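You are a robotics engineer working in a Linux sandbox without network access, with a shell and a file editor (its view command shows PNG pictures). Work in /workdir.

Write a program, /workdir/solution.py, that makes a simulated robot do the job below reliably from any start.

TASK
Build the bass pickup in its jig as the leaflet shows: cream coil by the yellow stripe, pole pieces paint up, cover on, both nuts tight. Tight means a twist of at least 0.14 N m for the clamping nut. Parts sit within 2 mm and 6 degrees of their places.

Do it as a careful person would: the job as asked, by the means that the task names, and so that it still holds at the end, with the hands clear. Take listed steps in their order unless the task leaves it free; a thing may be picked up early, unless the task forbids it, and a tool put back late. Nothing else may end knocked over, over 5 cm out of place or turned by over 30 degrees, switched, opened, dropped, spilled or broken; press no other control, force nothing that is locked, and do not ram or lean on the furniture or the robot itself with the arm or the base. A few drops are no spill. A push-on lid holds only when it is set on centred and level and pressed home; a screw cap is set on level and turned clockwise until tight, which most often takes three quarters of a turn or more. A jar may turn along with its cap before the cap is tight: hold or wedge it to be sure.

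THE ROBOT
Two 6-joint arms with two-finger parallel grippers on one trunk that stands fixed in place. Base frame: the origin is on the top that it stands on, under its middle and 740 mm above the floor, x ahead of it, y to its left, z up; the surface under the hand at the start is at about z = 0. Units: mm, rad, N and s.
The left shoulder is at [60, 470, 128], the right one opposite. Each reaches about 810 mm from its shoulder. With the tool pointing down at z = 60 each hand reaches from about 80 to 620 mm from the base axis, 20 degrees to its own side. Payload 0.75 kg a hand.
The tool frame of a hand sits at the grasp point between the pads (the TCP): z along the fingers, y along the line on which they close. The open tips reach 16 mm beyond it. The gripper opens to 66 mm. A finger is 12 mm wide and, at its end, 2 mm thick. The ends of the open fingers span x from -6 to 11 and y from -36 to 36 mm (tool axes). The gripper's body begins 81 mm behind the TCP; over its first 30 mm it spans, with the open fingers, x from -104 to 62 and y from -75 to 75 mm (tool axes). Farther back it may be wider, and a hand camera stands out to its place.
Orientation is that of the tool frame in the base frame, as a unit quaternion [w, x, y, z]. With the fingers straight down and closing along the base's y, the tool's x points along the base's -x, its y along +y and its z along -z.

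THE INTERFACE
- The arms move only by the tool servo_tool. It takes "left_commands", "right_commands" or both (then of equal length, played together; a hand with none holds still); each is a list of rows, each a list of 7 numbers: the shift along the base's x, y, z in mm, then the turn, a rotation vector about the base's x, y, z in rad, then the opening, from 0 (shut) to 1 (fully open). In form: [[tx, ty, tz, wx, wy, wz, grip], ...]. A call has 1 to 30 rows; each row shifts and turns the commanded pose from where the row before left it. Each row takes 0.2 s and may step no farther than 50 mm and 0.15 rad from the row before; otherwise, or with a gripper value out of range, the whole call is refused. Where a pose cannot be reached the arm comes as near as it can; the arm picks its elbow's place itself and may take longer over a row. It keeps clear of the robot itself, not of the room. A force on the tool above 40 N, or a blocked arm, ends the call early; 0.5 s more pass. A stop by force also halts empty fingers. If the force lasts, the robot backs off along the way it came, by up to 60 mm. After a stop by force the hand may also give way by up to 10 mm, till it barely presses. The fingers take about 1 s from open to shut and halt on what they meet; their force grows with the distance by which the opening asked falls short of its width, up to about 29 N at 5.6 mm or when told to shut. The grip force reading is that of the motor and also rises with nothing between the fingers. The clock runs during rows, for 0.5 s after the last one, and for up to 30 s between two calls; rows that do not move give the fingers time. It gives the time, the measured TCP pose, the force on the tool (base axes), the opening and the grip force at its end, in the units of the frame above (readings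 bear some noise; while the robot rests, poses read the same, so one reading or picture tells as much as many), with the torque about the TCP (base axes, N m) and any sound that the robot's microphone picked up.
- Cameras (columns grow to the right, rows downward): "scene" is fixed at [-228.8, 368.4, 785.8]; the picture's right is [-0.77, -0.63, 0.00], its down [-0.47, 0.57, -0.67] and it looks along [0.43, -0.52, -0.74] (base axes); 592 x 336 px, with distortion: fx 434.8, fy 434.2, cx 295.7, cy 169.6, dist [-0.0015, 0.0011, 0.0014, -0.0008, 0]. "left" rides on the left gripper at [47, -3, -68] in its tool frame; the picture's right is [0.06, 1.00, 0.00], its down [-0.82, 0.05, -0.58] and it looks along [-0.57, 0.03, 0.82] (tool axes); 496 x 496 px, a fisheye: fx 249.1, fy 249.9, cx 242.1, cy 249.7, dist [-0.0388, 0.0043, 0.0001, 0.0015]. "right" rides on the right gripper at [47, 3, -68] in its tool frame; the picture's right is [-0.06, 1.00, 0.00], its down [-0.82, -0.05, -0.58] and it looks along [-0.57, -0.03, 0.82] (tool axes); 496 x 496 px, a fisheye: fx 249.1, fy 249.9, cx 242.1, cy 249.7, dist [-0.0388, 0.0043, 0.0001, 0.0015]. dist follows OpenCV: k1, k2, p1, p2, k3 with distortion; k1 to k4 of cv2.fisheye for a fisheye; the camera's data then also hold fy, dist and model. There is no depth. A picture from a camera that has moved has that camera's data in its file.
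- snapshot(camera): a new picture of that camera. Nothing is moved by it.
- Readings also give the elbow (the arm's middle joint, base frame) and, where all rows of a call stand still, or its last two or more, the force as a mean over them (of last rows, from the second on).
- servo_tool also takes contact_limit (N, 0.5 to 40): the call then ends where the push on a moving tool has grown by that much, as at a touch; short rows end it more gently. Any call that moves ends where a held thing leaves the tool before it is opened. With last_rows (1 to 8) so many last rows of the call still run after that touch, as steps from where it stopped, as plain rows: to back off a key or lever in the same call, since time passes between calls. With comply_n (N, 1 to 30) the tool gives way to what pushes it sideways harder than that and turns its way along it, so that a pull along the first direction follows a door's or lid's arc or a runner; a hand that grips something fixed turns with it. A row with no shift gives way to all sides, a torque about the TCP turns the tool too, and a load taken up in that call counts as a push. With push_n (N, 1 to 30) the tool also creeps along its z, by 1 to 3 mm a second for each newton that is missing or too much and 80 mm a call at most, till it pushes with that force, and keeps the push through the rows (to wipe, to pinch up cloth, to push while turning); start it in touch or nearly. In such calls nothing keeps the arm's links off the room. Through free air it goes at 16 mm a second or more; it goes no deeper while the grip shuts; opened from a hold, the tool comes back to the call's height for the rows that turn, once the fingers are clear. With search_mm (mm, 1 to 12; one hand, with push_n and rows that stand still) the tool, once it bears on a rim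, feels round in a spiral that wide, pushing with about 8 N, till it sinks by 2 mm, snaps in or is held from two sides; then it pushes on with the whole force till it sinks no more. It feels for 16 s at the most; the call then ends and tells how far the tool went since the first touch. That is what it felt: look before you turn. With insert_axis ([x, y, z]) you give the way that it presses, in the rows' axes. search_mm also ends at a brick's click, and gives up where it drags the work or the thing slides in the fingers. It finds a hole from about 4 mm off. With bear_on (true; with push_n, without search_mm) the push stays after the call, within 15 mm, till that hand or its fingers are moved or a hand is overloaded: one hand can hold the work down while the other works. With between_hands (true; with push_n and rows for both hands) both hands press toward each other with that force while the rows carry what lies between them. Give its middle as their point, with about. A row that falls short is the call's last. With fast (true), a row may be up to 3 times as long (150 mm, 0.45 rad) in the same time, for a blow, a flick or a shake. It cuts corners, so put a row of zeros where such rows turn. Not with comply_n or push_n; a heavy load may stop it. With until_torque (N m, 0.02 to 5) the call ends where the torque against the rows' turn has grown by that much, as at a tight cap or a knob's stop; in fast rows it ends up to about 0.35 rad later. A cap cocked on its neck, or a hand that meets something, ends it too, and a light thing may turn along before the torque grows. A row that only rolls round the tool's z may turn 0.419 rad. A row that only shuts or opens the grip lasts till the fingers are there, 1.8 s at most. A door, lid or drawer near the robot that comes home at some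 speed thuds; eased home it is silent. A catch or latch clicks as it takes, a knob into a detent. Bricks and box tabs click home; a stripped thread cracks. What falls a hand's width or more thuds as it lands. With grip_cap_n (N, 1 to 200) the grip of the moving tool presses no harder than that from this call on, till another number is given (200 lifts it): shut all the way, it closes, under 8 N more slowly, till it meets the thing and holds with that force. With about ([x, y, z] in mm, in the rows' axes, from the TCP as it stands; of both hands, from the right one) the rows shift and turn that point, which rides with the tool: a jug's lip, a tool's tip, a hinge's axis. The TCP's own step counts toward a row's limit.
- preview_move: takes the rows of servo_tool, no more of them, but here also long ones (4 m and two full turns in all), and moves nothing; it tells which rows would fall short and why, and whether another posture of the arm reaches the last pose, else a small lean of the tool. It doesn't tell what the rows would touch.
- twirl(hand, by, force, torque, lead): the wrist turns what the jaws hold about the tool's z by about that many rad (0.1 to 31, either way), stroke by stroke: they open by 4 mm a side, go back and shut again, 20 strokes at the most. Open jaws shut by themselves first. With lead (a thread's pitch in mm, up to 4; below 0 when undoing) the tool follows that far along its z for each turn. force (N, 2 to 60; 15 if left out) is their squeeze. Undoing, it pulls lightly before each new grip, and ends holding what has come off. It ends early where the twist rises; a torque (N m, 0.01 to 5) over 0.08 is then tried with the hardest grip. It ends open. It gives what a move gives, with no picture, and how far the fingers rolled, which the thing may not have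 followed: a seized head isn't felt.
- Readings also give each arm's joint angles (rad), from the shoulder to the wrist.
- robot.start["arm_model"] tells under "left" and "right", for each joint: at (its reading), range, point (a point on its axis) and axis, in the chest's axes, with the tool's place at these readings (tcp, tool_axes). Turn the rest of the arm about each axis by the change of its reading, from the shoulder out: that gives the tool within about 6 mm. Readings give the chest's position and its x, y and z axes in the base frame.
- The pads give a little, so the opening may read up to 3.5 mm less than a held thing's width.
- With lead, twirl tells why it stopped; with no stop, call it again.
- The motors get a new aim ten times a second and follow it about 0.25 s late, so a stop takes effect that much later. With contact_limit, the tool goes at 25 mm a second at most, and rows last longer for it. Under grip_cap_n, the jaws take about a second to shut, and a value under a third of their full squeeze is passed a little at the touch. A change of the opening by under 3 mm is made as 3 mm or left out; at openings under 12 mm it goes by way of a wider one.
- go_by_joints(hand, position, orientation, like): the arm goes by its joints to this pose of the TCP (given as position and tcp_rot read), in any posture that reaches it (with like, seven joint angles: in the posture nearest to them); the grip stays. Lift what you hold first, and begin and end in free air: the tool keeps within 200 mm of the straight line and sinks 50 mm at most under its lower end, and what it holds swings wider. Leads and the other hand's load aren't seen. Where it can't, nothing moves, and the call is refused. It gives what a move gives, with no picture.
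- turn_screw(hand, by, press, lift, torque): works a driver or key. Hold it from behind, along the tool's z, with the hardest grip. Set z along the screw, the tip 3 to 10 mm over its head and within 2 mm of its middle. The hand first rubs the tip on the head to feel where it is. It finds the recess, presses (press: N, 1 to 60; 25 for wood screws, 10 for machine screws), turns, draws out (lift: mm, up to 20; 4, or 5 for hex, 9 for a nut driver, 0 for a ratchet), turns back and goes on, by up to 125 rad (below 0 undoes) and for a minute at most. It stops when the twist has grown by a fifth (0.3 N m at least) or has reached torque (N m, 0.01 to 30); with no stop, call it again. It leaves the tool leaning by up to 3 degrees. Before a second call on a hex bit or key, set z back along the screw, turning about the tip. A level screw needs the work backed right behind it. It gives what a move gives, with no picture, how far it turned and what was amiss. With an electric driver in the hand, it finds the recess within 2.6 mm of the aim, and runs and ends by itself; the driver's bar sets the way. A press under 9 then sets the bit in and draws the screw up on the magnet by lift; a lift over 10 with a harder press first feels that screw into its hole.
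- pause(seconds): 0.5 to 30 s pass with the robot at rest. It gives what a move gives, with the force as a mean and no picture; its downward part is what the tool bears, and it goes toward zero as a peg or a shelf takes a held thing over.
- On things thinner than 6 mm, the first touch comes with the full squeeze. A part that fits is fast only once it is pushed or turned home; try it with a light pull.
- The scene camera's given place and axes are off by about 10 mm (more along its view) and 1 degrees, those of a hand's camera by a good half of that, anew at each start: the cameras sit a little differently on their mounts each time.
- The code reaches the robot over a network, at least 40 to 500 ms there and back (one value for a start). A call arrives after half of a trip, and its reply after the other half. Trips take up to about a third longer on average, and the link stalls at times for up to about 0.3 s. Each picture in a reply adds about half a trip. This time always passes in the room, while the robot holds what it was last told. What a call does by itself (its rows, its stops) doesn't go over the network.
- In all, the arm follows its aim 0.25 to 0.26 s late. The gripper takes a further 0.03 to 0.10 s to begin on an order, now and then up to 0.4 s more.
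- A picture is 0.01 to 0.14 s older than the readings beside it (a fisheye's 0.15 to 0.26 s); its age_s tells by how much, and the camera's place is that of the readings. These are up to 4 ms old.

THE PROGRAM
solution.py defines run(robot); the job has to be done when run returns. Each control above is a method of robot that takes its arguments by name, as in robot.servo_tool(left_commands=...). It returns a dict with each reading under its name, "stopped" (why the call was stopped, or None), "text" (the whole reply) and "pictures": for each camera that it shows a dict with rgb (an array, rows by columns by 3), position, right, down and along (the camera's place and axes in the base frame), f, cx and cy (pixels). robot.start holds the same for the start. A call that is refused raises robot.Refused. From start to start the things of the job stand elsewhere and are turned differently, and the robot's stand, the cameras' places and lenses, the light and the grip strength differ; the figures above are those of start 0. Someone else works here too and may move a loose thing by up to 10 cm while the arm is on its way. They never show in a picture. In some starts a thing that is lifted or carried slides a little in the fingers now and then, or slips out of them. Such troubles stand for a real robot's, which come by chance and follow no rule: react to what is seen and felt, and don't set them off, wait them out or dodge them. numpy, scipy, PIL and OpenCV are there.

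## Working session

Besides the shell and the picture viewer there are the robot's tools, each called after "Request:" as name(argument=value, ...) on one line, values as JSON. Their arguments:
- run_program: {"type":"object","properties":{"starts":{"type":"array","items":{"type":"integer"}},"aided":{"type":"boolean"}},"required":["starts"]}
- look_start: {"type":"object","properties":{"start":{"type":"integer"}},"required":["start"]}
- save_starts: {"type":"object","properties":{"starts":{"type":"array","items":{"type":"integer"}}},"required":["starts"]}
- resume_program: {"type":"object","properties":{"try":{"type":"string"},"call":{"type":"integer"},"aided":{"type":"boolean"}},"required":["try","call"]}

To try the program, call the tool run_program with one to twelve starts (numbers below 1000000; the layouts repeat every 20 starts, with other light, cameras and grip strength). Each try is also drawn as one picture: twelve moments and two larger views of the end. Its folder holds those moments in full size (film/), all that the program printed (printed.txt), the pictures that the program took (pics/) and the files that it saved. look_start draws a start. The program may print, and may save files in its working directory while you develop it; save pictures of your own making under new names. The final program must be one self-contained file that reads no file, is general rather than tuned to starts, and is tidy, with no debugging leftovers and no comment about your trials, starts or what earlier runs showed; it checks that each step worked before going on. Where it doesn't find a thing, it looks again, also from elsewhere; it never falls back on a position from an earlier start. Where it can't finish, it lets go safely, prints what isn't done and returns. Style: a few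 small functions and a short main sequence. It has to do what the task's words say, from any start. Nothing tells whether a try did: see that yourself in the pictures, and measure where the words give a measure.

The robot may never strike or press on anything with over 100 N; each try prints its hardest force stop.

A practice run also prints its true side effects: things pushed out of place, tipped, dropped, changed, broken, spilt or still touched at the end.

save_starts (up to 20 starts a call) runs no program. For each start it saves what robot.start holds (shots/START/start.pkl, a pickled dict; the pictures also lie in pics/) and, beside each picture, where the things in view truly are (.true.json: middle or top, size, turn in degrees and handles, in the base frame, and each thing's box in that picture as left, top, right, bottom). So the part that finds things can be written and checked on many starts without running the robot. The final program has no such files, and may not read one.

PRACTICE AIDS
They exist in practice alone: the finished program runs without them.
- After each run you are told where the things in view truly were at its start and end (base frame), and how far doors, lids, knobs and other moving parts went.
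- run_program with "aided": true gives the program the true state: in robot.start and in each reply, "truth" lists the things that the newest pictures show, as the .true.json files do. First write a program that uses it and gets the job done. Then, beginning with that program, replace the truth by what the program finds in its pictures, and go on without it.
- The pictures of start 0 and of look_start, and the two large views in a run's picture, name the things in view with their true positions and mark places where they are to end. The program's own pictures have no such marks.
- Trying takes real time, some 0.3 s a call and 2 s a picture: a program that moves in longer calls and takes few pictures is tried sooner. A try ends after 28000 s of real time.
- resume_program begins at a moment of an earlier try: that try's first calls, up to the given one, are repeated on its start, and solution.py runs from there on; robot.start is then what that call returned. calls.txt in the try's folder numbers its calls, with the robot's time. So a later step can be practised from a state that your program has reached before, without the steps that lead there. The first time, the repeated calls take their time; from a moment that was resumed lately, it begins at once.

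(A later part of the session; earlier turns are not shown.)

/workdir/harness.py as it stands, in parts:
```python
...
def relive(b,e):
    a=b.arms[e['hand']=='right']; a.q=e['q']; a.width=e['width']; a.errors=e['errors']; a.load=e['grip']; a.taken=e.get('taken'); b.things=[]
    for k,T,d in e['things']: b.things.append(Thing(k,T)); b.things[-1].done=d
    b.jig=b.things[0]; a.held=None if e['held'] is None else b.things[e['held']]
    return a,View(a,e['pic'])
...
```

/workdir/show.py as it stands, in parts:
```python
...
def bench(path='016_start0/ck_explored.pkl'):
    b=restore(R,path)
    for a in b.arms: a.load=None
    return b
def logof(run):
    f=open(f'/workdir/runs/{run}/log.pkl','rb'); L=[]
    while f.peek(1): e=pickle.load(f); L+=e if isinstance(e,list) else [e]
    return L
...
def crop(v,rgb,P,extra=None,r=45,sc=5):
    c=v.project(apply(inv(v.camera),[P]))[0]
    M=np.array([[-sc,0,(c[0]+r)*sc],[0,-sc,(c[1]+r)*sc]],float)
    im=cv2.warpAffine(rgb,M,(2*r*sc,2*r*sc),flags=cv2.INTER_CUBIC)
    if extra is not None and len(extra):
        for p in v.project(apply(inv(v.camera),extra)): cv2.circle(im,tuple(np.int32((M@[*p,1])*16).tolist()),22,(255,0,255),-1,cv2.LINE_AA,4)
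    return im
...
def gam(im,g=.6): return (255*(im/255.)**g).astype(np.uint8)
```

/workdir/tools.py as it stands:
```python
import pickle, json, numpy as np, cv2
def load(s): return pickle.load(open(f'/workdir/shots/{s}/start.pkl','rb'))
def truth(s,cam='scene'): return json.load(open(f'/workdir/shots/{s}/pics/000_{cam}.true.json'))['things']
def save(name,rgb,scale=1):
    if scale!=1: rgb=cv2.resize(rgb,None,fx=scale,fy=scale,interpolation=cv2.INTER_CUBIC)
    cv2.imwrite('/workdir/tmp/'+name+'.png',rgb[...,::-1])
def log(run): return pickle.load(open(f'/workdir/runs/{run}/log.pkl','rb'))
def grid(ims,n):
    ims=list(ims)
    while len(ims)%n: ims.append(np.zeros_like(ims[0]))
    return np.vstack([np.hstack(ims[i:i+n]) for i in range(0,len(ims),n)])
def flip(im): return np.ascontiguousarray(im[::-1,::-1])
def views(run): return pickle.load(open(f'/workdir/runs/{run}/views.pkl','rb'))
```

Request:
run_program(starts=[28,31,32,33,35,37,39,43,44,46,49,50])

```text
start 28: the program ran to its end; ended at 1925 s after 919 calls; force stops 0; side effects: none; picture: runs/056_start28/film.png
truly, at the start (base frame, mm): pickup baseplate middle [283.0, 235.0, 18.0], turned -90.0 degrees; pickup coil middle [417.0, 2.0, 6.0], turned 115.0 degrees; pole piece middle [272.0, -190.0, 14.0], turned -90.0 degrees; pole piece middle [139.0, -233.0, 10.0], turned -138.0 degrees; pole piece middle [365.0, -195.0, 10.0], turned -155.0 degrees; pole piece middle [337.0, -353.0, 10.0], turned 80.0 degrees; pickup coil middle [386.0, 213.0, 6.0], turned -5.0 degrees; pole piece middle [76.0, -216.0, 10.0], turned -82.0 degrees; pole piece middle [221.0, -213.0, 10.0], turned -144.0 degrees; pole piece middle [412.0, -106.0, 10.0], turned 156.0 degrees; pole piece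 middle [182.0, -230.0, 10.0], turned 100.0 degrees; pickup cover middle [497.0, 197.0, 10.0], turned 87.0 degrees; clamping nut middle [337.0, -148.0, 11.0], turned -106.0 degrees; clamping nut middle [386.0, -347.0, 11.0], turned -157.0 degrees; leaflet middle [619.0, -108.0, 133.0], turned -90.0 degrees
truly, at the end (base frame, mm): pickup baseplate middle [313.0, 0.0, 32.0], turned -90.0 degrees; pole piece middle [296.0, 28.0, 40.0], turned 165.0 degrees; pole piece middle [296.0, 9.0, 40.0], turned 105.0 degrees; pole piece middle [296.0, -10.0, 40.0], turned -105.0 degrees; pole piece middle [296.0, -29.0, 40.0], turned 45.0 degrees; pickup coil middle [329.0, 0.0, 36.0], turned 90.0 degrees; pole piece middle [329.0, 9.0, 40.0], turned 139.0 degrees; pole piece middle [329.0, -29.0, 40.0], turned 105.0 degrees; pole piece middle [329.0, 28.0, 40.0], turned 135.0 degrees; pole piece middle [329.0, -10.0, 40.0], turned -15.0 degrees; pickup cover middle [313.0, -1.0, 40.0], turned 90.0 degrees; clamping nut middle [313.0, 63.0, 48.0], turned -166.0 degrees; clamping nut middle [313.0, -63.0, 48.0], turned -127.0 degrees
Mishap at 'b2 black': the coil is no longer where it was

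start 31: the program ran to its end; ended at 1903 s after 890 calls; force stops 0; side effects: none; picture: runs/056_start31/film.png
truly, at the start (base frame, mm): pickup baseplate middle [283.0, 235.0, 18.0], turned -90.0 degrees; pickup coil middle [441.0, 13.0, 6.0], turned -69.0 degrees; pole piece middle [197.0, -69.0, 10.0], turned 88.0 degrees; pole piece middle [125.0, -156.0, 10.0], turned -173.0 degrees; pole piece middle [329.0, -255.0, 10.0], turned -58.0 degrees; pole piece middle [362.0, -376.0, 10.0], turned 98.0 degrees; pickup coil middle [371.0, 249.0, 6.0], turned 139.0 degrees; pole piece middle [180.0, -234.0, 10.0], turned 0.0 degrees; pole piece middle [218.0, -371.0, 10.0], turned 95.0 degrees; pole piece middle [315.0, -160.0, 10.0], turned 151.0 degrees; pole piece middle [355.0, -190.0, 10.0], turned 139.0 degrees; pickup cover middle [467.0, 153.0, 10.0], turned -86.0 degrees; clamping nut middle [434.0, -137.0, 11.0], turned -4.0 degrees; clamping nut middle [383.0, -241.0, 11.0], turned -95.0 degrees; leaflet middle [641.0, 48.0, 133.0], turned -87.0 degrees
truly, at the end (base frame, mm): pickup baseplate middle [313.0, 0.0, 32.0], turned -90.0 degrees; pickup coil middle [296.0, 0.0, 36.0], turned -90.0 degrees; pole piece middle [296.0, -10.0, 40.0], turned -41.0 degrees; pole piece middle [296.0, 9.0, 40.0], turned 64.0 degrees; pole piece middle [296.0, 28.0, 40.0], turned -165.0 degrees; pole piece middle [296.0, -29.0, 40.0], turned 101.0 degrees; pickup coil middle [329.0, 0.0, 36.0], turned 90.0 degrees; pole piece middle [329.0, -10.0, 40.0], turned -121.0 degrees; pole piece middle [329.0, 9.0, 40.0], turned -22.0 degrees; pole piece middle [329.0, 28.0, 40.0], turned 143.0 degrees; pole piece middle [329.0, -29.0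, 40.0], turned 64.0 degrees; pickup cover middle [313.0, -1.0, 40.0], turned -90.0 degrees; clamping nut middle [313.0, 63.0, 48.0], turned 86.0 degrees; clamping nut middle [313.0, -63.0, 48.0], turned -17.0 degrees

start 32: the program ran to its end; ended at 1460 s after 820 calls; force stops 0; side effects: none; picture: runs/056_start32/film.png
truly, at the start (base frame, mm): pickup baseplate middle [283.0, 235.0, 18.0], turned -90.0 degrees; pickup coil middle [352.0, 172.0, 6.0], turned -69.0 degrees; pole piece middle [412.0, -97.0, 10.0], turned 144.0 degrees; pole piece middle [246.0, -242.0, 10.0], turned 145.0 degrees; pole piece middle [205.0, -210.0, 10.0], turned 39.0 degrees; pole piece middle [139.0, -162.0, 10.0], turned -112.0 degrees; pickup coil middle [363.0, 284.0, 6.0], turned -90.0 degrees; pole piece middle [375.0, -247.0, 10.0], turned -10.0 degrees; pole piece middle [222.0, -125.0, 10.0], turned -34.0 degrees; pole piece middle [174.0, -129.0, 10.0], turned 168.0 degrees; pole piece middle [270.0, -349.0, 10.0], turned -80.0 degrees; pickup cover middle [444.0, 278.0, 10.0], turned -107.0 degrees; clamping nut middle [454.0, -198.0, 11.0], turned -70.0 degrees; clamping nut middle [478.0, -279.0, 11.0], turned 110.0 degrees; leaflet middle [651.0, 27.0, 133.0], turned -89.0 degrees
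truly, at the end (base frame, mm): pickup baseplate middle [313.0, 0.0, 32.0], turned -90.0 degrees; pickup coil middle [297.0, 0.0, 36.0], turned 90.0 degrees; pole piece middle [297.0, -10.0, 40.0], turned -163.0 degrees; pole piece middle [297.0, 28.0, 40.0], turned -89.0 degrees; pole piece middle [296.0, -29.0, 40.0], turned 12.0 degrees; pole piece middle [296.0, 9.0, 40.0], turned 124.0 degrees; pickup coil middle [329.0, 0.0, 36.0], turned 90.0 degrees; pole piece middle [329.0, -10.0, 40.0], turned -112.0 degrees; pole piece middle [329.0, 9.0, 40.0], turned -162.0 degrees; pole piece middle [329.0, 28.0, 40.0], turned 101.0 degrees; pole piece middle [330.0, -29.0, 40.0], turned -152.0 degrees; pickup cover middle [313.0, -1.0, 40.0], turned -90.0 degrees; clamping nut middle [313.0, 63.0, 48.0], turned 134.0 degrees; clamping nut middle [313.0, -63.0, 48.0], turned -36.0 degrees

start 33: the program ran to its end; ended at 2773 s after 1569 calls; force stops 0; side effects: none; picture: runs/056_start33/film.png
truly, at the start (base frame, mm): pickup baseplate middle [183.0, 235.0, 18.0], turned -90.0 degrees; pickup coil middle [390.0, 66.0, 6.0], turned 93.0 degrees; pole piece middle [6.0, -75.0, 10.0], turned -115.0 degrees; pole piece middle [139.0, -332.0, 10.0], turned 70.0 degrees; pole piece middle [126.0, -151.0, 10.0], turned 142.0 degrees; pole piece middle [263.0, -301.0, 10.0], turned -73.0 degrees; pickup coil middle [280.0, 338.0, 6.0], turned -108.0 degrees; pole piece middle [-2.0, -248.0, 10.0], turned 15.0 degrees; pole piece middle [234.0, -422.0, 10.0], turned -104.0 degrees; pole piece middle [204.0, -190.0, 14.0], turned -90.0 degrees; pole piece middle [31.0, -183.0, 10.0], turned -94.0 degrees; pickup cover middle [358.0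, 225.0, 10.0], turned -86.0 degrees; clamping nut middle [231.0, -155.0, 11.0], turned -161.0 degrees; clamping nut middle [381.0, -170.0, 11.0], turned 134.0 degrees; leaflet middle [553.0, -35.0, 133.0], turned -95.0 degrees
truly, at the end (base frame, mm): pickup baseplate middle [213.0, 0.0, 32.0], turned -90.0 degrees; pickup coil middle [196.0, 0.0, 36.0], turned -90.0 degrees; pole piece middle [196.0, 28.0, 40.0], turned -135.0 degrees; pole piece middle [196.0, 9.0, 40.0], turned -68.0 degrees; pole piece middle [196.0, -10.0, 40.0], turned -165.0 degrees; pole piece middle [196.0, -29.0, 40.0], turned -45.0 degrees; pickup coil middle [229.0, 0.0, 36.0], turned -90.0 degrees; pole piece middle [229.0, -10.0, 40.0], turned 45.0 degrees; pole piece middle [229.0, 28.0, 40.0], turned 165.0 degrees; pole piece middle [229.0, 9.0, 40.0], turned -45.0 degrees; pole piece middle [229.0, -29.0, 40.0], turned -105.0 degrees; pickup cover middle [213.0, -1.0, 40.0], turned -90.0 degrees; clamping nut middle [213.0, -63.0, 48.0], turned -20.0 degrees; clamping nut middle [213.0, 63.0, 48.0], turned 76.0 degrees
  [96] row 8 (left hand): the held thing left the tool; the commanded pose i
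Mishap at 'b2 plate': the arm met something on its way
  [169] row 4 (right hand): the held thing left the tool; the commanded pose 
Mishap at 'b2 plate': the arm met something on its way
Mishap at 'b2 plate': the fingers missed the plate
  [252] row 4 (right hand): the held thing left the tool; the commanded pose 
Mishap at 'b2 plate': the arm met something on its way
  [920] row 6 (right hand): the held thing left the tool; the commanded pose 
Mishap at 'b2 nut': the arm met something on its way
Mishap at 'b2 nut': the fingers did not get down round the nut
Mishap at 'b2 nut': the fingers did not get down round the nut
Mishap at 'b2 nut': the fingers did not get down round the nut

start 35: the program ran to its end; ended at 2087 s after 982 calls; force stops 0; side effects: none; picture: runs/056_start35/film.png
truly, at the start (base frame, mm): pickup baseplate middle [133.0, 235.0, 18.0], turned -90.0 degrees; pickup coil middle [325.0, 18.0, 6.0], turned -156.0 degrees; pole piece middle [180.0, -239.0, 10.0], turned -40.0 degrees; pole piece middle [106.0, -132.0, 10.0], turned -35.0 degrees; pole piece middle [73.0, -97.0, 10.0], turned 93.0 degrees; pole piece middle [154.0, -280.0, 14.0], turned -90.0 degrees; pickup coil middle [224.0, 252.0, 6.0], turned 65.0 degrees; pole piece middle [-18.0, -213.0, 10.0], turned 29.0 degrees; pole piece middle [202.0, -365.0, 10.0], turned -145.0 degrees; pole piece middle [96.0, -238.0, 10.0], turned 146.0 degrees; pole piece middle [47.0, -283.0, 10.0], turned 171.0 degrees; pickup cover middle [321.0, 248.0, 10.0], turned -70.0 degrees; clamping nut middle [295.0, -65.0, 11.0], turned 29.0 degrees; clamping nut middle [293.0, -212.0, 11.0], turned 169.0 degrees; leaflet middle [516.0, -78.0, 133.0], turned -88.0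 degrees
truly, at the end (base frame, mm): pickup baseplate middle [163.0, 0.0, 32.0], turned -90.0 degrees; pickup coil middle [146.0, 0.0, 36.0], turned -90.0 degrees; pole piece middle [146.0, 28.0, 40.0], turned -91.0 degrees; pole piece middle [146.0, -29.0, 40.0], turned -32.0 degrees; pole piece middle [146.0, -10.0, 40.0], turned -131.0 degrees; pole piece middle [146.0, 9.0, 40.0], turned -49.0 degrees; pickup coil middle [179.0, 0.0, 36.0], turned 90.0 degrees; pole piece middle [179.0, -29.0, 40.0], turned 4.0 degrees; pole piece middle [179.0, 9.0, 40.0], turned 91.0 degrees; pole piece middle [179.0, 28.0, 40.0], turned -134.0 degrees; pole piece middle [179.0, -10.0, 40.0], turned -149.0 degrees; pickup cover middle [163.0, -1.0, 40.0], turned -90.0 degrees; clamping nut middle [163.0, 63.0, 48.0], turned -145.0 degrees; clamping nut middle [163.0, -63.0, 48.0], turned -178.0 degrees; leaflet middle [516.0, -78.0, 133.0], turned -88.0 degrees
Mishap at 'b2 nut': the nut is no longer where it was

start 37: the program ran to its end; ended at 1836 s after 944 calls; force stops 0; side effects: none; picture: runs/056_start37/film.png
truly, at the start (base frame, mm): pickup baseplate middle [233.0, 185.0, 18.0], turned -90.0 degrees; pickup coil middle [318.0, 106.0, 6.0], turned -90.0 degrees; pole piece middle [159.0, -153.0, 10.0], turned 87.0 degrees; pole piece middle [84.0, -276.0, 10.0], turned -96.0 degrees; pole piece middle [185.0, -67.0, 10.0], turned -26.0 degrees; pole piece middle [167.0, -343.0, 10.0], turned -109.0 degrees; pickup coil middle [173.0, 350.0, 6.0], turned -43.0 degrees; pole piece middle [138.0, -217.0, 10.0], turned -44.0 degrees; pole piece middle [222.0, -330.0, 14.0], turned -90.0 degrees; pole piece middle [201.0,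 -173.0, 10.0], turned -146.0 degrees; pole piece middle [43.0, -207.0, 10.0], turned 61.0 degrees; pickup cover middle [411.0, 109.0, 10.0], turned 92.0 degrees; clamping nut middle [292.0, -167.0, 11.0], turned 29.0 degrees; clamping nut middle [354.0, -315.0, 11.0], turned 74.0 degrees; leaflet middle [595.0, -57.0, 133.0], turned -97.0 degrees
truly, at the end (base frame, mm): pickup baseplate middle [263.0, -50.0, 32.0], turned -90.0 degrees; pickup coil middle [246.0, -50.0, 36.0], turned -90.0 degrees; pole piece middle [246.0, -79.0, 40.0], turned 76.0 degrees; pole piece middle [246.0, -41.0, 40.0], turned -32.0 degrees; pole piece middle [246.0, -60.0, 40.0], turned 18.0 degrees; pole piece middle [246.0, -22.0, 40.0], turned 122.0 degrees; pickup coil middle [279.0, -50.0, 36.0], turned 90.0 degrees; pole piece middle [279.0, -60.0, 40.0], turned 3.0 degrees; pole piece middle [280.0, -22.0, 40.0], turned -34.0 degrees; pole piece middle [279.0, -79.0, 40.0], turned -145.0 degrees; pole piece middle [279.0, -41.0, 40.0], turned 98.0 degrees; pickup cover middle [263.0, -51.0, 40.0], turned 90.0 degrees; clamping nut middle [263.0, 13.0, 48.0], turned -147.0 degrees; clamping nut middle [263.0, -113.0, 48.0], turned -39.0 degrees

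start 39: the program ran to its end; ended at 1729 s after 919 calls; force stops 0; side effects: none; picture: runs/056_start39/film.png
truly, at the start (base frame, mm): pickup baseplate middle [283.0, 235.0, 18.0], turned -90.0 degrees; pickup coil middle [322.0, 141.0, 6.0], turned -175.0 degrees; pole piece middle [118.0, -61.0, 10.0], turned -114.0 degrees; pole piece middle [245.0, -282.0, 10.0], turned 17.0 degrees; pole piece middle [304.0, -220.0, 14.0], turned -90.0 degrees; pole piece middle [431.0, -214.0, 10.0], turned 26.0 degrees; pickup coil middle [418.0, 361.0, 6.0], turned 31.0 degrees; pole piece middle [245.0, -195.0, 10.0], turned -114.0 degrees; pole piece middle [133.0, -331.0, 10.0], turned -139.0 degrees; pole piece middle [147.0, -67.0, 10.0], turned 22.0 degrees; pole piece middle [247.0, -235.0, 10.0], turned 49.0 degrees; pickup cover middle [474.0, 260.0, 10.0], turned -17.0 degrees; clamping nut middle [407.0, -107.0, 11.0], turned -57.0 degrees; clamping nut middle [292.0, -394.0, 11.0], turned -78.0 degrees; leaflet middle [624.0, -78.0, 133.0], turned -100.0 degrees
truly, at the end (base frame, mm): pickup baseplate middle [313.0, 1.0, 32.0], turned -90.0 degrees; pickup coil middle [296.0, 0.0, 36.0], turned -90.0 degrees; pole piece middle [296.0, 9.0, 40.0], turned 135.0 degrees; pole piece middle [296.0, 28.0, 40.0], turned -75.0 degrees; pole piece middle [296.0, -29.0, 40.0], turned -132.0 degrees; pole piece middle [296.0, -10.0, 40.0], turned 105.0 degrees; pickup coil middle [329.0, 0.0, 36.0], turned 90.0 degrees; pole piece middle [329.0, -10.0, 40.0], turned 12.0 degrees; pole piece middle [329.0, 9.0, 40.0], turned 75.0 degrees; pole piece middle [329.0, -29.0, 40.0], turned -102.0 degrees; pole piece middle [329.0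, 28.0, 40.0], turned 135.0 degrees; pickup cover middle [313.0, -1.0, 40.0], turned -90.0 degrees; clamping nut middle [313.0, 63.0, 48.0], turned -178.0 degrees; clamping nut middle [313.0, -63.0, 48.0], turned -71.0 degrees

start 43: the program ran to its end; ended at 2191 s after 1016 calls; force stops 0; side effects: none; picture: runs/056_start43/film.png
truly, at the start (base frame, mm): pickup baseplate middle [83.0, 185.0, 18.0], turned -90.0 degrees; pickup coil middle [259.0, -26.0, 6.0], turned 172.0 degrees; pole piece middle [-58.0, -236.0, 10.0], turned -107.0 degrees; pole piece middle [130.0, -327.0, 10.0], turned 170.0 degrees; pole piece middle [252.0, -236.0, 10.0], turned -160.0 degrees; pole piece middle [206.0, -301.0, 10.0], turned 89.0 degrees; pickup coil middle [190.0, 282.0, 6.0], turned -95.0 degrees; pole piece middle [72.0, -270.0, 14.0], turned -90.0 degrees; pole piece middle [172.0, -371.0, 10.0], turned 43.0 degrees; pole piece middle [149.0, -288.0, 10.0], turned 139.0 degrees; pole piece middle [-9.0, -360.0, 10.0], turned -142.0 degrees; pickup cover middle [238.0, 104.0, 10.0], turned -96.0 degrees; clamping nut middle [183.0, -215.0, 11.0], turned -65.0 degrees; clamping nut middle [295.0, -272.0, 11.0], turned -86.0 degrees; leaflet middle [437.0, -117.0, 133.0], turned -89.0 degrees
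truly, at the end (base frame, mm): pickup baseplate middle [113.0, -50.0, 32.0], turned -90.0 degrees; pickup coil middle [96.0, -50.0, 36.0], turned -90.0 degrees; pole piece middle [96.0, -60.0, 40.0], turned -102.0 degrees; pole piece middle [96.0, -22.0, 40.0], turned 139.0 degrees; pole piece middle [96.0, -79.0, 40.0], turned -105.0 degrees; pole piece middle [96.0, -41.0, 40.0], turned 128.0 degrees; pickup coil middle [129.0, -50.0, 36.0], turned -90.0 degrees; pole piece middle [129.0, -22.0, 40.0], turned -65.0 degrees; pole piece middle [129.0, -60.0, 40.0], turned 96.0 degrees; pole piece middle [129.0, -79.0, 40.0], turned 164.0 degrees; pole piece middle [129.0, -41.0, 40.0], turned 139.0 degrees; pickup cover middle [113.0, -51.0, 40.0], turned -90.0 degrees; clamping nut middle [113.0, -113.0, 48.0], turned -153.0 degrees; clamping nut middle [113.0, 13.0, 48.0], turned 80.0 degrees; leaflet middle [437.0, -117.0, 133.0], turned -89.0 degrees
Mishap at 'b2 cream': the coil is no longer where it was
Mishap at 'b2 blue': no blue part is in sight

start 44: the program ran to its end; ended at 2659 s after 1260 calls; force stops 0; side effects: none; picture: runs/056_start44/film.png
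truly, at the start (base frame, mm): pickup baseplate middle [283.0, 235.0, 18.0], turned -90.0 degrees; pickup coil middle [353.0, 139.0, 6.0], turned 3.0 degrees; pole piece middle [173.0, -217.0, 10.0], turned 56.0 degrees; pole piece middle [161.0, -257.0, 10.0], turned -20.0 degrees; pole piece middle [245.0, -256.0, 10.0], turned 78.0 degrees; pole piece middle [304.0, -280.0, 14.0], turned -90.0 degrees; pickup coil middle [374.0, 355.0, 6.0], turned -120.0 degrees; pole piece middle [327.0, -144.0, 10.0], turned -153.0 degrees; pole piece middle [187.0, -182.0, 10.0], turned -105.0 degrees; pole piece middle [213.0, -101.0, 10.0], turned -8.0 degrees; pole piece middle [304.0, -250.0, 14.0], turned -90.0 degrees; pickup cover middle [476.0, 210.0, 10.0], turned -97.0 degrees; clamping nut middle [467.0, -148.0, 11.0], turned -49.0 degrees; clamping nut middle [392.0, -337.0, 11.0], turned -81.0 degrees; leaflet middle [633.0, -102.0, 133.0], turned -97.0 degrees
truly, at the end (base frame, mm): pickup baseplate middle [313.0, 0.0, 32.0], turned -90.0 degrees; pickup coil middle [297.0, 0.0, 36.0], turned 90.0 degrees; pole piece middle [297.0, -10.0, 40.0], turned -75.0 degrees; pole piece middle [296.0, -29.0, 40.0], turned -48.0 degrees; pole piece middle [297.0, 28.0, 40.0], turned -15.0 degrees; pole piece middle [296.0, 9.0, 40.0], turned 165.0 degrees; pickup coil middle [408.0, 29.0, 9.0], turned -63.0 degrees; pole piece middle [329.0, -29.0, 40.0], turned 118.0 degrees; pole piece middle [329.0, -10.0, 40.0], turned 135.0 degrees; pole piece middle [329.0, 9.0, 40.0], turned -132.0 degrees; pole piece middle [329.0, 28.0, 40.0], turned 150.0 degrees; pickup cover middle [313.0, -1.0, 40.0], turned -90.0 degrees; clamping nut middle [313.0, 63.0, 48.0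], turned 133.0 degrees; clamping nut middle [313.0, -63.0, 48.0], turned 55.0 degrees
Mishap at 'b2 cover': the cover is no longer where it was
Mishap at 'b2 cover': the cover does not sit in its place
Mishap at 'b2 cover': no cover part is in sight
Mishap at 'b2 cover': the cover does not sit in its place
  [835] row 5 (right hand): the held thing left the tool; the commanded pose 
Mishap at 'b2 nut': the arm met something on its way

start 46: the program ran to its end; ended at 2122 s after 1193 calls; force stops 0; side effects: none; picture: runs/056_start46/film.png
truly, at the start (base frame, mm): pickup baseplate middle [233.0, 185.0, 18.0], turned -90.0 degrees; pickup coil middle [280.0, 81.0, 6.0], turned 173.0 degrees; pole piece middle [297.0, -226.0, 5.0], turned 93.0 degrees; pole piece middle [108.0, -327.0, 10.0], turned -88.0 degrees; pole piece middle [166.0, -201.0, 10.0], turned -10.0 degrees; pole piece middle [222.0, -300.0, 14.0], turned 134.0 degrees; pickup coil middle [268.0, 339.0, 6.0], turned 155.0 degrees; pole piece middle [346.0, -77.0, 10.0], turned -162.0 degrees; pole piece middle [77.0, -249.0, 10.0], turned -102.0 degrees; pole piece middle [180.0, -158.0, 10.0], turned 106.0 degrees; pole piece middle [254.0, -300.0, 14.0], turned -90.0 degrees; pickup cover middle [376.0, 272.0, 10.0], turned 79.0 degrees; clamping nut middle [433.0, -165.0, 15.0], turned -109.0 degrees; clamping nut middle [403.0, -268.0, 11.0], turned -140.0 degrees; leaflet middle [590.0, -115.0, 133.0], turned -81.0 degrees
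truly, at the end (base frame, mm): pickup baseplate middle [263.0, -50.0, 32.0], turned 90.0 degrees; pole piece middle [246.0, -22.0, 40.0], turned -60.0 degrees; pole piece middle [247.0, -41.0, 40.0], turned 120.0 degrees; pole piece middle [246.0, -79.0, 40.0], turned -18.0 degrees; pole piece middle [246.0, -60.0, 40.0], turned -168.0 degrees; pole piece middle [280.0, -60.0, 40.0], turned -94.0 degrees; pole piece middle [280.0, -41.0, 40.0], turned -72.0 degrees; pole piece middle [280.0, -79.0, 40.0], turned 103.0 degrees; pole piece middle [280.0, -22.0, 40.0], turned -15.0 degrees; pickup cover middle [263.0, -51.0, 40.0], turned 90.0 degrees; clamping nut middle [263.0, -113.0, 48.0], turned 140.0 degrees; clamping nut middle [263.0, 13.0, 48.0], turned -122.0 degrees
  [98] row 4 (left hand): the held thing left the tool; the commanded pose i
Mishap at 'b2 plate': the arm met something on its way
Mishap at 'b2 red': the pole is no longer where it was
  [864] row 5 (right hand): the held thing left the tool; the commanded pose 
Mishap at 'b2 nut': the arm met something on its way

start 49: the program ran to its end; ended at 1789 s after 892 calls; force stops 0; side effects: none; picture: runs/056_start49/film.png
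truly, at the start (base frame, mm): pickup baseplate middle [133.0, 235.0, 18.0], turned -90.0 degrees; pickup coil middle [80.0, 51.0, 6.0], turned 82.0 degrees; pole piece middle [154.0, -190.0, 14.0], turned -166.0 degrees; pole piece middle [97.0, -223.0, 10.0], turned -22.0 degrees; pole piece middle [-32.0, -101.0, 10.0], turned -162.0 degrees; pole piece middle [154.0, -280.0, 14.0], turned -90.0 degrees; pickup coil middle [178.0, 349.0, 6.0], turned -5.0 degrees; pole piece middle [133.0, -104.0, 10.0], turned 35.0 degrees; pole piece middle [23.0, -165.0, 10.0], turned 82.0 degrees; pole piece middle [207.0, -146.0, 10.0], turned 40.0 degrees; pole piece middle [41.0, -216.0, 10.0], turned -20.0 degrees; pickup cover middle [304.0, 224.0, 10.0], turned 95.0 degrees; clamping nut middle [266.0, -142.0, 11.0], turned -102.0 degrees; clamping nut middle [369.0, -278.0, 11.0], turned 75.0 degrees; leaflet middle [475.0, -20.0, 133.0], turned -94.0 degrees
truly, at the end (base frame, mm): pickup baseplate middle [163.0, 1.0, 32.0], turned -90.0 degrees; pickup coil middle [147.0, 0.0, 36.0], turned 90.0 degrees; pole piece middle [147.0, -28.0, 40.0], turned -165.0 degrees; pole piece middle [148.0, 29.0, 40.0], turned 45.0 degrees; pole piece middle [148.0, 10.0, 40.0], turned -45.0 degrees; pole piece middle [147.0, -9.0, 40.0], turned -45.0 degrees; pickup coil middle [180.0, 0.0, 36.0], turned 90.0 degrees; pole piece middle [180.0, 29.0, 40.0], turned 45.0 degrees; pole piece middle [181.0, 10.0, 40.0], turned 135.0 degrees; pole piece middle [180.0, -28.0, 40.0], turned 45.0 degrees; pole piece middle [181.0, -9.0, 40.0], turned 15.0 degrees; pickup cover middle [164.0, -1.0, 40.0], turned 90.0 degrees; clamping nut middle [163.0, 63.0, 48.0], turned -84.0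 degrees; clamping nut middle [163.0, -63.0, 48.0], turned -34.0 degrees

start 50: the program ran to its end; ended at 1797 s after 942 calls; force stops 0; side effects: none; picture: runs/056_start50/film.png
truly, at the start (base frame, mm): pickup baseplate middle [133.0, 185.0, 18.0], turned -90.0 degrees; pickup coil middle [206.0, 109.0, 6.0], turned -131.0 degrees; pole piece middle [191.0, -404.0, 10.0], turned 70.0 degrees; pickup coil middle [175.0, 325.0, 6.0], turned -117.0 degrees; pole piece middle [47.0, -270.0, 10.0], turned 28.0 degrees; pole piece middle [236.0, -296.0, 10.0], turned -121.0 degrees; pole piece middle [183.0, -289.0, 10.0], turned 154.0 degrees; pickup cover middle [348.0, 212.0, 10.0], turned 59.0 degrees; clamping nut middle [261.0, -224.0, 11.0], turned -135.0 degrees; clamping nut middle [254.0, -345.0, 11.0], turned 103.0 degrees; leaflet middle [406.0, -102.0, 133.0], turned -89.0 degrees
truly, at the end (base frame, mm): pickup baseplate middle [163.0, -50.0, 32.0], turned -90.0 degrees; pickup coil middle [146.0, -50.0, 36.0], turned -90.0 degrees; pole piece middle [146.0, -79.0, 40.0], turned -125.0 degrees; pole piece middle [147.0, -22.0, 40.0], turned 150.0 degrees; pole piece middle [146.0, -60.0, 40.0], turned 102.0 degrees; pole piece middle [146.0, -41.0, 40.0], turned -158.0 degrees; pickup coil middle [180.0, -50.0, 36.0], turned 89.0 degrees; pole piece middle [180.0, -41.0, 40.0], turned 56.0 degrees; pole piece middle [180.0, -79.0, 40.0], turned -166.0 degrees; pole piece middle [180.0, -22.0, 40.0], turned 6.0 degrees; pole piece middle [179.0, -60.0, 40.0], turned -115.0 degrees; pickup cover middle [163.0, -51.0, 40.0], turned 89.0 degrees; clamping nut middle [163.0, 13.0, 48.0], turned 141.0 degrees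; clamping nut middle [163.0, -113.0, 48.0], turned -152.0 degrees; leaflet middle [406.0, -102.0, 133.0], turned -89.0 degrees
```

```bash
cd /workdir && grep -v "round\|^ \[" runs/056_start44/log.txt | sed -n '/FETCH cover/,/checkpoint s11/p' | cut -c1-230
```

```text
FETCH cover left 2.7 [480.05 203.53   9.55] [0. 0. 1.] to [314.71  -3.02  30.  ] lean 15
[84] track cover 0.98 242 [ 0.1 -0.3 -1.1  0.1 -0.2 -0.4]
   filled 0.88
[85] track cover 0.07 17 [-0.1 -0.5  0.4  0.   0.   0.4]
   filled 0.06
TROUBLE the cover is no longer where it was
checkpoint t452 call 452
[86] [87] [88] [89]    flat cover cover 1.07 0.98 [536.09 200.71   0.  ] [[ -0.88  -0.47   0.   536.09]
STOCK nut~[467,-153,11] nut~[390,-341,11] cover[536,201,10]
[90] seated cover 0.38 48 [-0.2 -0.2  0.8 -1.1 -0.4  0.1]
   off [0.42 0.24 2.3 ] jig 0.92 193 
[91] seated cover 0.49 64 [-0.   0.4 -0.3  0.2  0.1  0.1]
   off [0.17 0.47 0.52] jig 0.8 175 
[92] seated cover 0.29 39 [ 0.6 -0.1 -1.1 -1.1  1.   0.1]
   off [0.97 0.28 2.68] jig 0.8 180 
FETCH cover left 11.3 [536.09 200.71   9.55] [0. 0. 1.] to [314.71  -3.02  30.  ] lean 15
[93] track cover 0.98 244 [-0.5  0.4 -1.3  0.2 -0.2 -0.2]
   filled 0.89
[94] track cover 0.97 223 [-0.2  0.3 -0.1 -0.  -0.1 -0.1]
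   filled 0.81
[95] load cover 0.79 169 [ 0.1 -0.2 -0.1  0.1 -0.1 -0. ]
jig  0.83 15 [-0.1 -0.6  0.   0.  -0.  -0.2]
base cream 0.58 25 [ 0.5 -0.4  0.   0.  -0.   0. ]
base black 0.33 16 [ 0.5  0.1  0.  -0.   0.   0.1]
[96] load cover 0.80 171 [ 0.1 -0.2 -0.1  0.1 -0.1 -0. ]
jig  0.00 0 [ 0.  0.  0. -0. -0. -0.]
[97] load cover 0.83 177 [ 0.1 -0.2 -0.1  0.1 -0.1 -0. ]
  lined up 4 [0.4  0.03] 4.69
  dip [ 0.26  0.67 -2.61] [-3.5  5.5  1.2]
  lower 6.9 [-0.07 -0.14  7.85]
  lower 1.4 [ 0.81 -1.26  2.53]
  lower -2.5 [ 1.   -1.34  2.32]
[98] seated cover 0.94 184 [ 0.6 -0.7  2.  -0.1 -2.5  0.2]
   off [0.83 0.76 3.37] jig 0.47 80 
[99] seated cover 0.86 201 [ 0.7 -0.5  2.3  0.1 -2.8 -0. ]
   off [0.74 0.54 3.82] jig 0.83 170 
[100] seated cover 0.92 200 [ 0.8 -0.3  1.9  0.1 -3.5 -0. ]
   off [0.81 0.39 3.73] jig 0.64 144 
[101] seated cover 0.94 207 [ 0.7 -0.7  2.2  0.1 -2.7 -0. ]
   off [0.73 0.67 3.65] jig 0.61 141 
TROUBLE the cover does not sit in its place
checkpoint t526 call 526
[102] [103] [104] [105]    flat cover cover 0.91 0.98 [315.42  -3.16  32.03] [[  1.     0.02  -0.07 315.42]
STOCK nut~[467,-153,11] nut~[390,-341,11] cover[315,-3,42]
[106] seated cover 0.92 207 [ 0.6 -0.6  2.2  0.1 -3.4 -0.1]
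   off [0.7  0.6  3.97] jig 0.97 166 
[107] seated cover 0.95 195 [ 0.7 -0.3  2.1  0.2 -3.9 -0. ]
   off [0.82 0.37 4.24] jig 0.82 148 
[108] seated cover 0.95 197 [ 0.6 -0.7  2.5 -0.  -3.2 -0.1]
   off [0.7 0.7 4.1] jig 0.81 170 
[109] [110] [111] [112]    flat cover cover 0.79 0.89 [315.93  -0.44   0.  ] [[  1.     0.01   0.   315.93]
   flat cover cover 0.27 0.98 [310.81  -7.63  24.35] [[ -1.    -0.     0.02 310.81]
   flat cover cover 0.24 0.98 [311.96  20.42  26.36] [[ -1.    -0.03  -0.02 311.96]
   flat cover cover 0.24 0.98 [318.72 -19.71   8.51] [[ -0.99  -0.02  -0.13 318.72]
STOCK nut~[467,-153,11] nut~[390,-341,11]
TROUBLE no cover part is in sight
checkpoint t566 call 566
[113] [114] [115] [116]    flat cover cover 0.92 0.98 [315.33  -3.21  32.02] [[ -1.    -0.02  -0.06 315.33]
STOCK nut~[467,-153,11] nut~[390,-341,11] cover[315,-3,42]
[117] seated cover 0.92 196 [ 0.6 -0.6  2.2  0.1 -3.2  0. ]
   off [0.68 0.63 3.92] jig 0.96 164 
[118] seated cover 0.92 196 [ 0.7 -0.3  2.1  0.2 -3.9 -0. ]
   off [0.8  0.43 4.27] jig 0.83 151 
[119] seated cover 0.95 218 [ 0.6 -0.6  2.4 -0.1 -3.  -0. ]
   off [0.65 0.65 3.98] jig 0.78 171 
[120] [121] [122] [123]    flat cover cover 0.9 0.98 [315.59  -3.4   32.07] [[  1.     0.02  -0.04 315.59]
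STOCK nut~[467,-153,11] nut~[390,-341,11] cover[315,-3,42]
FETCH cover right 2.7 [315.16  -3.4   41.61] [-0.04  0.    1.  ] to [314.71  -3.02  30.  ] lean 15
[124] track cover 0.95 188 [ 0.3  0.2 -0.1  0.1 -1.3 -0.2]
   filled 0.69
[125] track cover 0.96 185 [ 0.1 -0.1  0.1 -0.1  0.   0. ]
   filled 0.68
[126] load cover 0.88 195 [-0.1  0.4  0.8  0.1  0.  -0.1]
jig  0.98 58 [ 0.2  0.8 -0.   0.   0.   0. ]
base cream 0.97 56 [-0.3 -0.4  0.   0.   0.   0.2]
base black 0.24 12 [-0.1 -0.1  0.   0.  -0.   0.2]
[127] load cover 0.84 187 [-0.1  0.5  0.8  0.1  0.  -0.1]
jig  0.74 48 [-0.7 -1.  -0.2  0.   0.   0.1]
base cream 0.88 58 [ 0.3 -0.5 -0.  -0.  -0.   0.2]
base black 0.24 18 [ 0.7 -0.5  0.   0.   0.  -1.2]
[128] load cover 0.88 196 [-0.   0.5  0.7  0.2  0.  -0.1]
  lined up 6 [ 0.21 -0.48] 3.87
  dip [ 0.68 -0.36 -3.41] [-1.1 -2.5  3. ]
  lower 6.1 [0.31 0.41 4.63]
  lower 0.6 [0.71 1.26 2.93]
  lower -2.5 [0.79 1.38 2.87]
[129] seated cover 0.93 186 [-0.1  0.7  1.4  0.1 -3.   0. ]
   off [1.13 0.76 2.96] jig 0.61 159 
[130] seated cover 0.89 186 [ 0.6  0.5  2.2 -0.1 -3.4 -0.1]
   off [0.7  0.61 4.06] jig 0.84 177 
[131] seated cover 0.94 198 [ 0.4  0.7  1.7  0.  -3.3  0.1]
   off [0.85 0.71 3.36] jig 0.76 174 
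[132] seated cover 0.94 198 [ 0.6  0.4  2.1 -0.2 -3.5 -0. ]
   off [0.7  0.47 4.07] jig 0.79 179 
TROUBLE the cover does not sit in its place
checkpoint t656 call 656
[133] [134] [135] [136]    flat cover cover 0.92 0.98 [315.35  -2.07  31.89] [[  1.     0.02  -0.06 315.35]
STOCK nut~[467,-153,11] nut~[390,-341,11] cover[315,-2,41]
[137] [138] [139] [140] [141] [142] [143] [144] [145] [146] [147] [148] [149] [150]    flat cover cover 0.95 0.98 [316.1   -2.13  32.69] [[ -1.    -0.01  -0.07 316.1 ]
STOCK cover[315,-2,42] nut~[390,-340,11] nut~[467,-153,11]
[151] seated cover 0.91 190 [ 0.6  0.5  2.2 -0.  -3.4  0. ]
   off [0.68 0.52 3.94] jig 0.97 168 
[152] seated cover 0.94 206 [ 0.5  0.7  2.4  0.  -3.4 -0.1]
   off [0.71 0.75 4.09] jig 0.8 143 
[153] seated cover 0.94 205 [ 0.5  0.3  2.3 -0.2 -3.4 -0.1]
   off [0.7  0.43 4.12] jig 0.81 179 
[154] [155] [156] [157]    flat cover cover 0.91 0.98 [315.61  -2.56  31.94] [[ -1.    -0.02  -0.06 315.61]
STOCK nut~[390,-340,11] nut~[467,-153,11] cover[315,-3,41]
FETCH cover right 2.7 [315.04  -2.55  41.48] [-0.06  0.    1.  ] to [314.71  -3.02  30.  ] lean 15
[158] track cover 0.93 189 [ 0.4  0.2 -0.   0.1 -0.1 -0.1]
   filled 0.69
[159] track cover 0.95 176 [-0.1  0.  -0.  -0.  -0.1  0.1]
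   filled 0.64
[160] load cover 0.91 202 [-0.   0.2  0.9 -0.1 -0.  -0.1]
jig  0.98 58 [ 0.4  0.9  0.1  0.   0.  -0.1]
base cream 0.97 59 [-0.4 -0.4  0.   0.   0.   0.2]
base black 0.26 14 [-0.1  0.  -0.   0.  -0.   0.2]
[161] load cover 0.88 196 [-0.   0.2  0.9 -0.  -0.  -0.1]
jig  0.74 53 [-0.7 -1.  -0.1  0.  -0.   0.1]
base cream 0.90 60 [ 0.2 -0.4 -0.  -0.  -0.   0.3]
base black 0.29 21 [ 0.2 -0.5 -0.   0.   0.  -1.2]
[162] load cover 0.92 205 [ 0.   0.3  0.8  0.   0.  -0.1]
  lined up 3 [-0.24 -0.29] 2.36
  dip [ 0.17 -0.42 -1.37] [ -5.3 -10.    3.3]
  stir 1.5 [ 0.29 -0.11 -6.84] [-1.5 -2.4 -0.6]
  lower 2.7 [0.83 0.53 4.59]
  lower -2.5 [0.82 0.8  0.06]
[163] seated cover 0.91 144 [-0.1  0.7 -0.4  0.   0.1 -0.3]
   off [0.47 0.88 0.45] jig 0.72 183 
checkpoint s11 call 783
```

View /workdir/runs/056_start44/film.png

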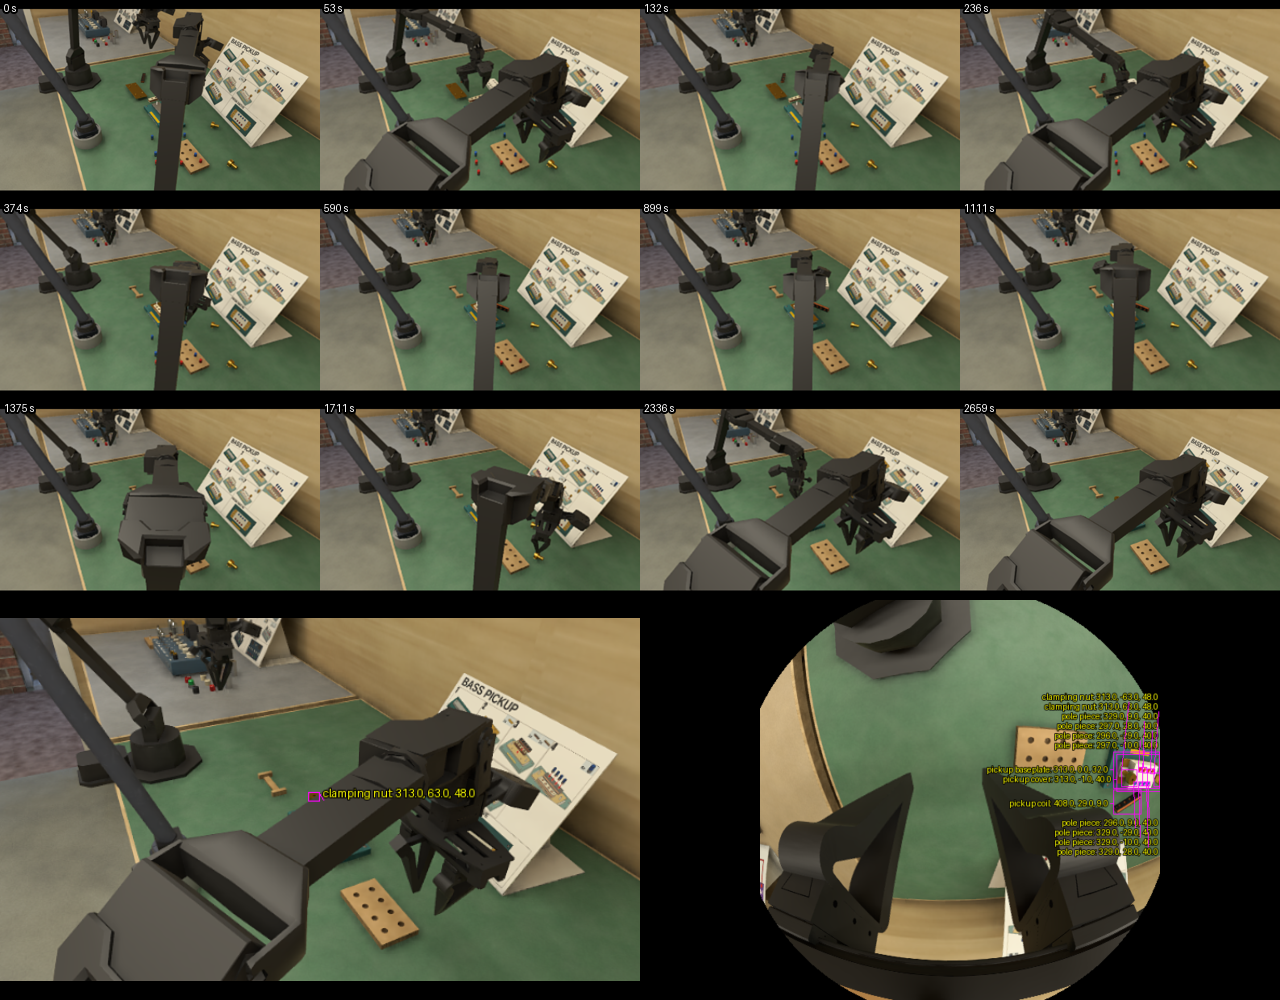

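```bash
cd /workdir && grep -v "round\|^ \[" runs/056_start44/log.txt | sed -n '/FETCH black/,/checkpoint s4/p' | cut -c1-230; cat > t.py <<'E'
from show import *
L=logof('056_start44'); b=bench('056_start44/ck_explored.pkl'); ims=[]
for i in range(36,44):
    a,v=relive(b,L[i]); ims.append(gam(crop(v,L[i]['pic']['rgb'],np.array([331,-3,42.]),r=110,sc=2),.7))
save('s',grid(ims,4))
E
python t.py
```

```text
FETCH black left 7.8 [379.97 350.57   6.  ] [0. 0. 1.] to [331.21  -3.31  30.  ] lean 15
[35] track black 0.87 117 [ 0.8  0.2 -1.  -0.  -0.  -0.3]
   filled 0.87
[36] track black 0.87 116 [ 0.5  0.2 -0.4  0.  -0.  -0.1]
   filled 0.87
[37] load black 0.66 81 [-0.   0.1 -0.3  0.6  0.   0. ]
jig  0.76 112 [ 0.2 -0.4 -0.4  0.1 -0.  -0. ]
base plate 0.85 57 [ 0.1  0.5 -0.  -0.   0.   0.1]
[38] load black 0.67 82 [-0.   0.2 -0.2  0.3 -0.   0. ]
jig  0.78 124 [ 0.  -0.2 -0.7  0.1 -0.   0. ]
base plate 0.73 61 [ 0.1  0.5 -0.  -0.   0.   0. ]
  lined up 1 [-0.3   0.02] 5.34
  dip [-0.36  0.01 -2.72] [-5.8  8.5  1.4]
  lower -1.2 [ 0.73 -0.62  0.5 ]
  lower -2.5 [ 0.95 -1.2   0.34]
[39] seated black 0.87 117 [ 0.4 -0.1 -0.3  0.2  0.4  0.3]
   off [0.78 0.17 0.49] jig 0.8 141 
checkpoint s2 call 173
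FETCH blue right 6.8 [ 326.51 -146.5     9.98] [-0. -0.  1.] to [330.72 -31.8   30.  ] lean 0
[40] track blue 0.92 77 [ 0.4 -1.   0.  -0.  -0.  -0. ]
   filled 0.91
[41] track blue 0.94 80 [ 0.4 -0.1  0.   0.  -0.   0. ]
   filled 0.93
[42] load blue 0.67 57 [ 0.1 -0.   0.   0.   0.   0. ]
jig  0.82 168 [ 0.2  0.1  0.1 -0.  -0.   0. ]
base black 0.74 83 [ 0.1 -0.4 -0.   0.  -0.   0.1]
[43] load blue 0.71 60 [-0.1 -0.   0.   0.  -0.   0. ]
jig  0.82 161 [ 0.2  0.1  0.  -0.  -0.   0. ]
base black 0.71 77 [ 0.2 -0.4  0.   0.  -0.   0. ]
  lined up 1 [0.01 0.  ] 5.18
  dip [ 0.02 -0.49 -0.34] [ -6.8 -12.3   3.2]
  stir 1.5 [-0.37  0.08 -4.61] [-1.3 -2.8  1.8]
  lower 1.9 [-0.09 -0.18  2.07]
  lower -2.5 [ 0.67  0.51 -0.38]
[44] seated blue 0.95 36 [-0.1  0.1  0.5 -0.  -0.  -0. ]
   off [0.07 0.14 0.54] jig 0.76 153 0.84
checkpoint s3 call 201
FETCH blue right 7.3 [ 186.62 -182.19   10.  ] [-0.  0.  1.] to [331.04 -12.8   30.  ] lean 10
[45] track blue 0.81 67 [ 0.7  0.9 -0.1  0.   0.   0. ]
   filled 0.91
[46] track blue 0.94 78 [-0.1  0.7 -0.   0.   0.  -0. ]
   filled 0.95
[47] load blue 0.70 58 [-0.1 -0.  -0.   0.  -0.   0. ]
jig  0.83 154 [ 0.3  0.1 -0.3 -0.1 -0.1 -0. ]
base black 0.99 95 [ 0.1 -0.4 -0.  -0.  -0.  -0.2]
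[48] load blue 0.66 55 [ 0. -0. -0.  0. -0.  0.]
jig  0.77 124 [1.3 0.2 0.2 0.  0.  0.3]
base black 0.94 82 [-1.  -0.3 -0.   0.  -0.  -0.5]
  lined up 7 [-0.93  0.72] 4.32
  dip [ 0.17 -0.76 -6.24] [ -7.  -10.7   0.3]
  lower 0.3 [0.63 1.52 2.12]
  lower -2.5 [1.06 1.76 1.96]
[49] seated blue 1.00 36 [-0.6  0.5 -1.7 -0.  -0.   0. ]
   off [0.63 0.52 1.69] jig 0.74 123 0.82
checkpoint s4 call 235
```

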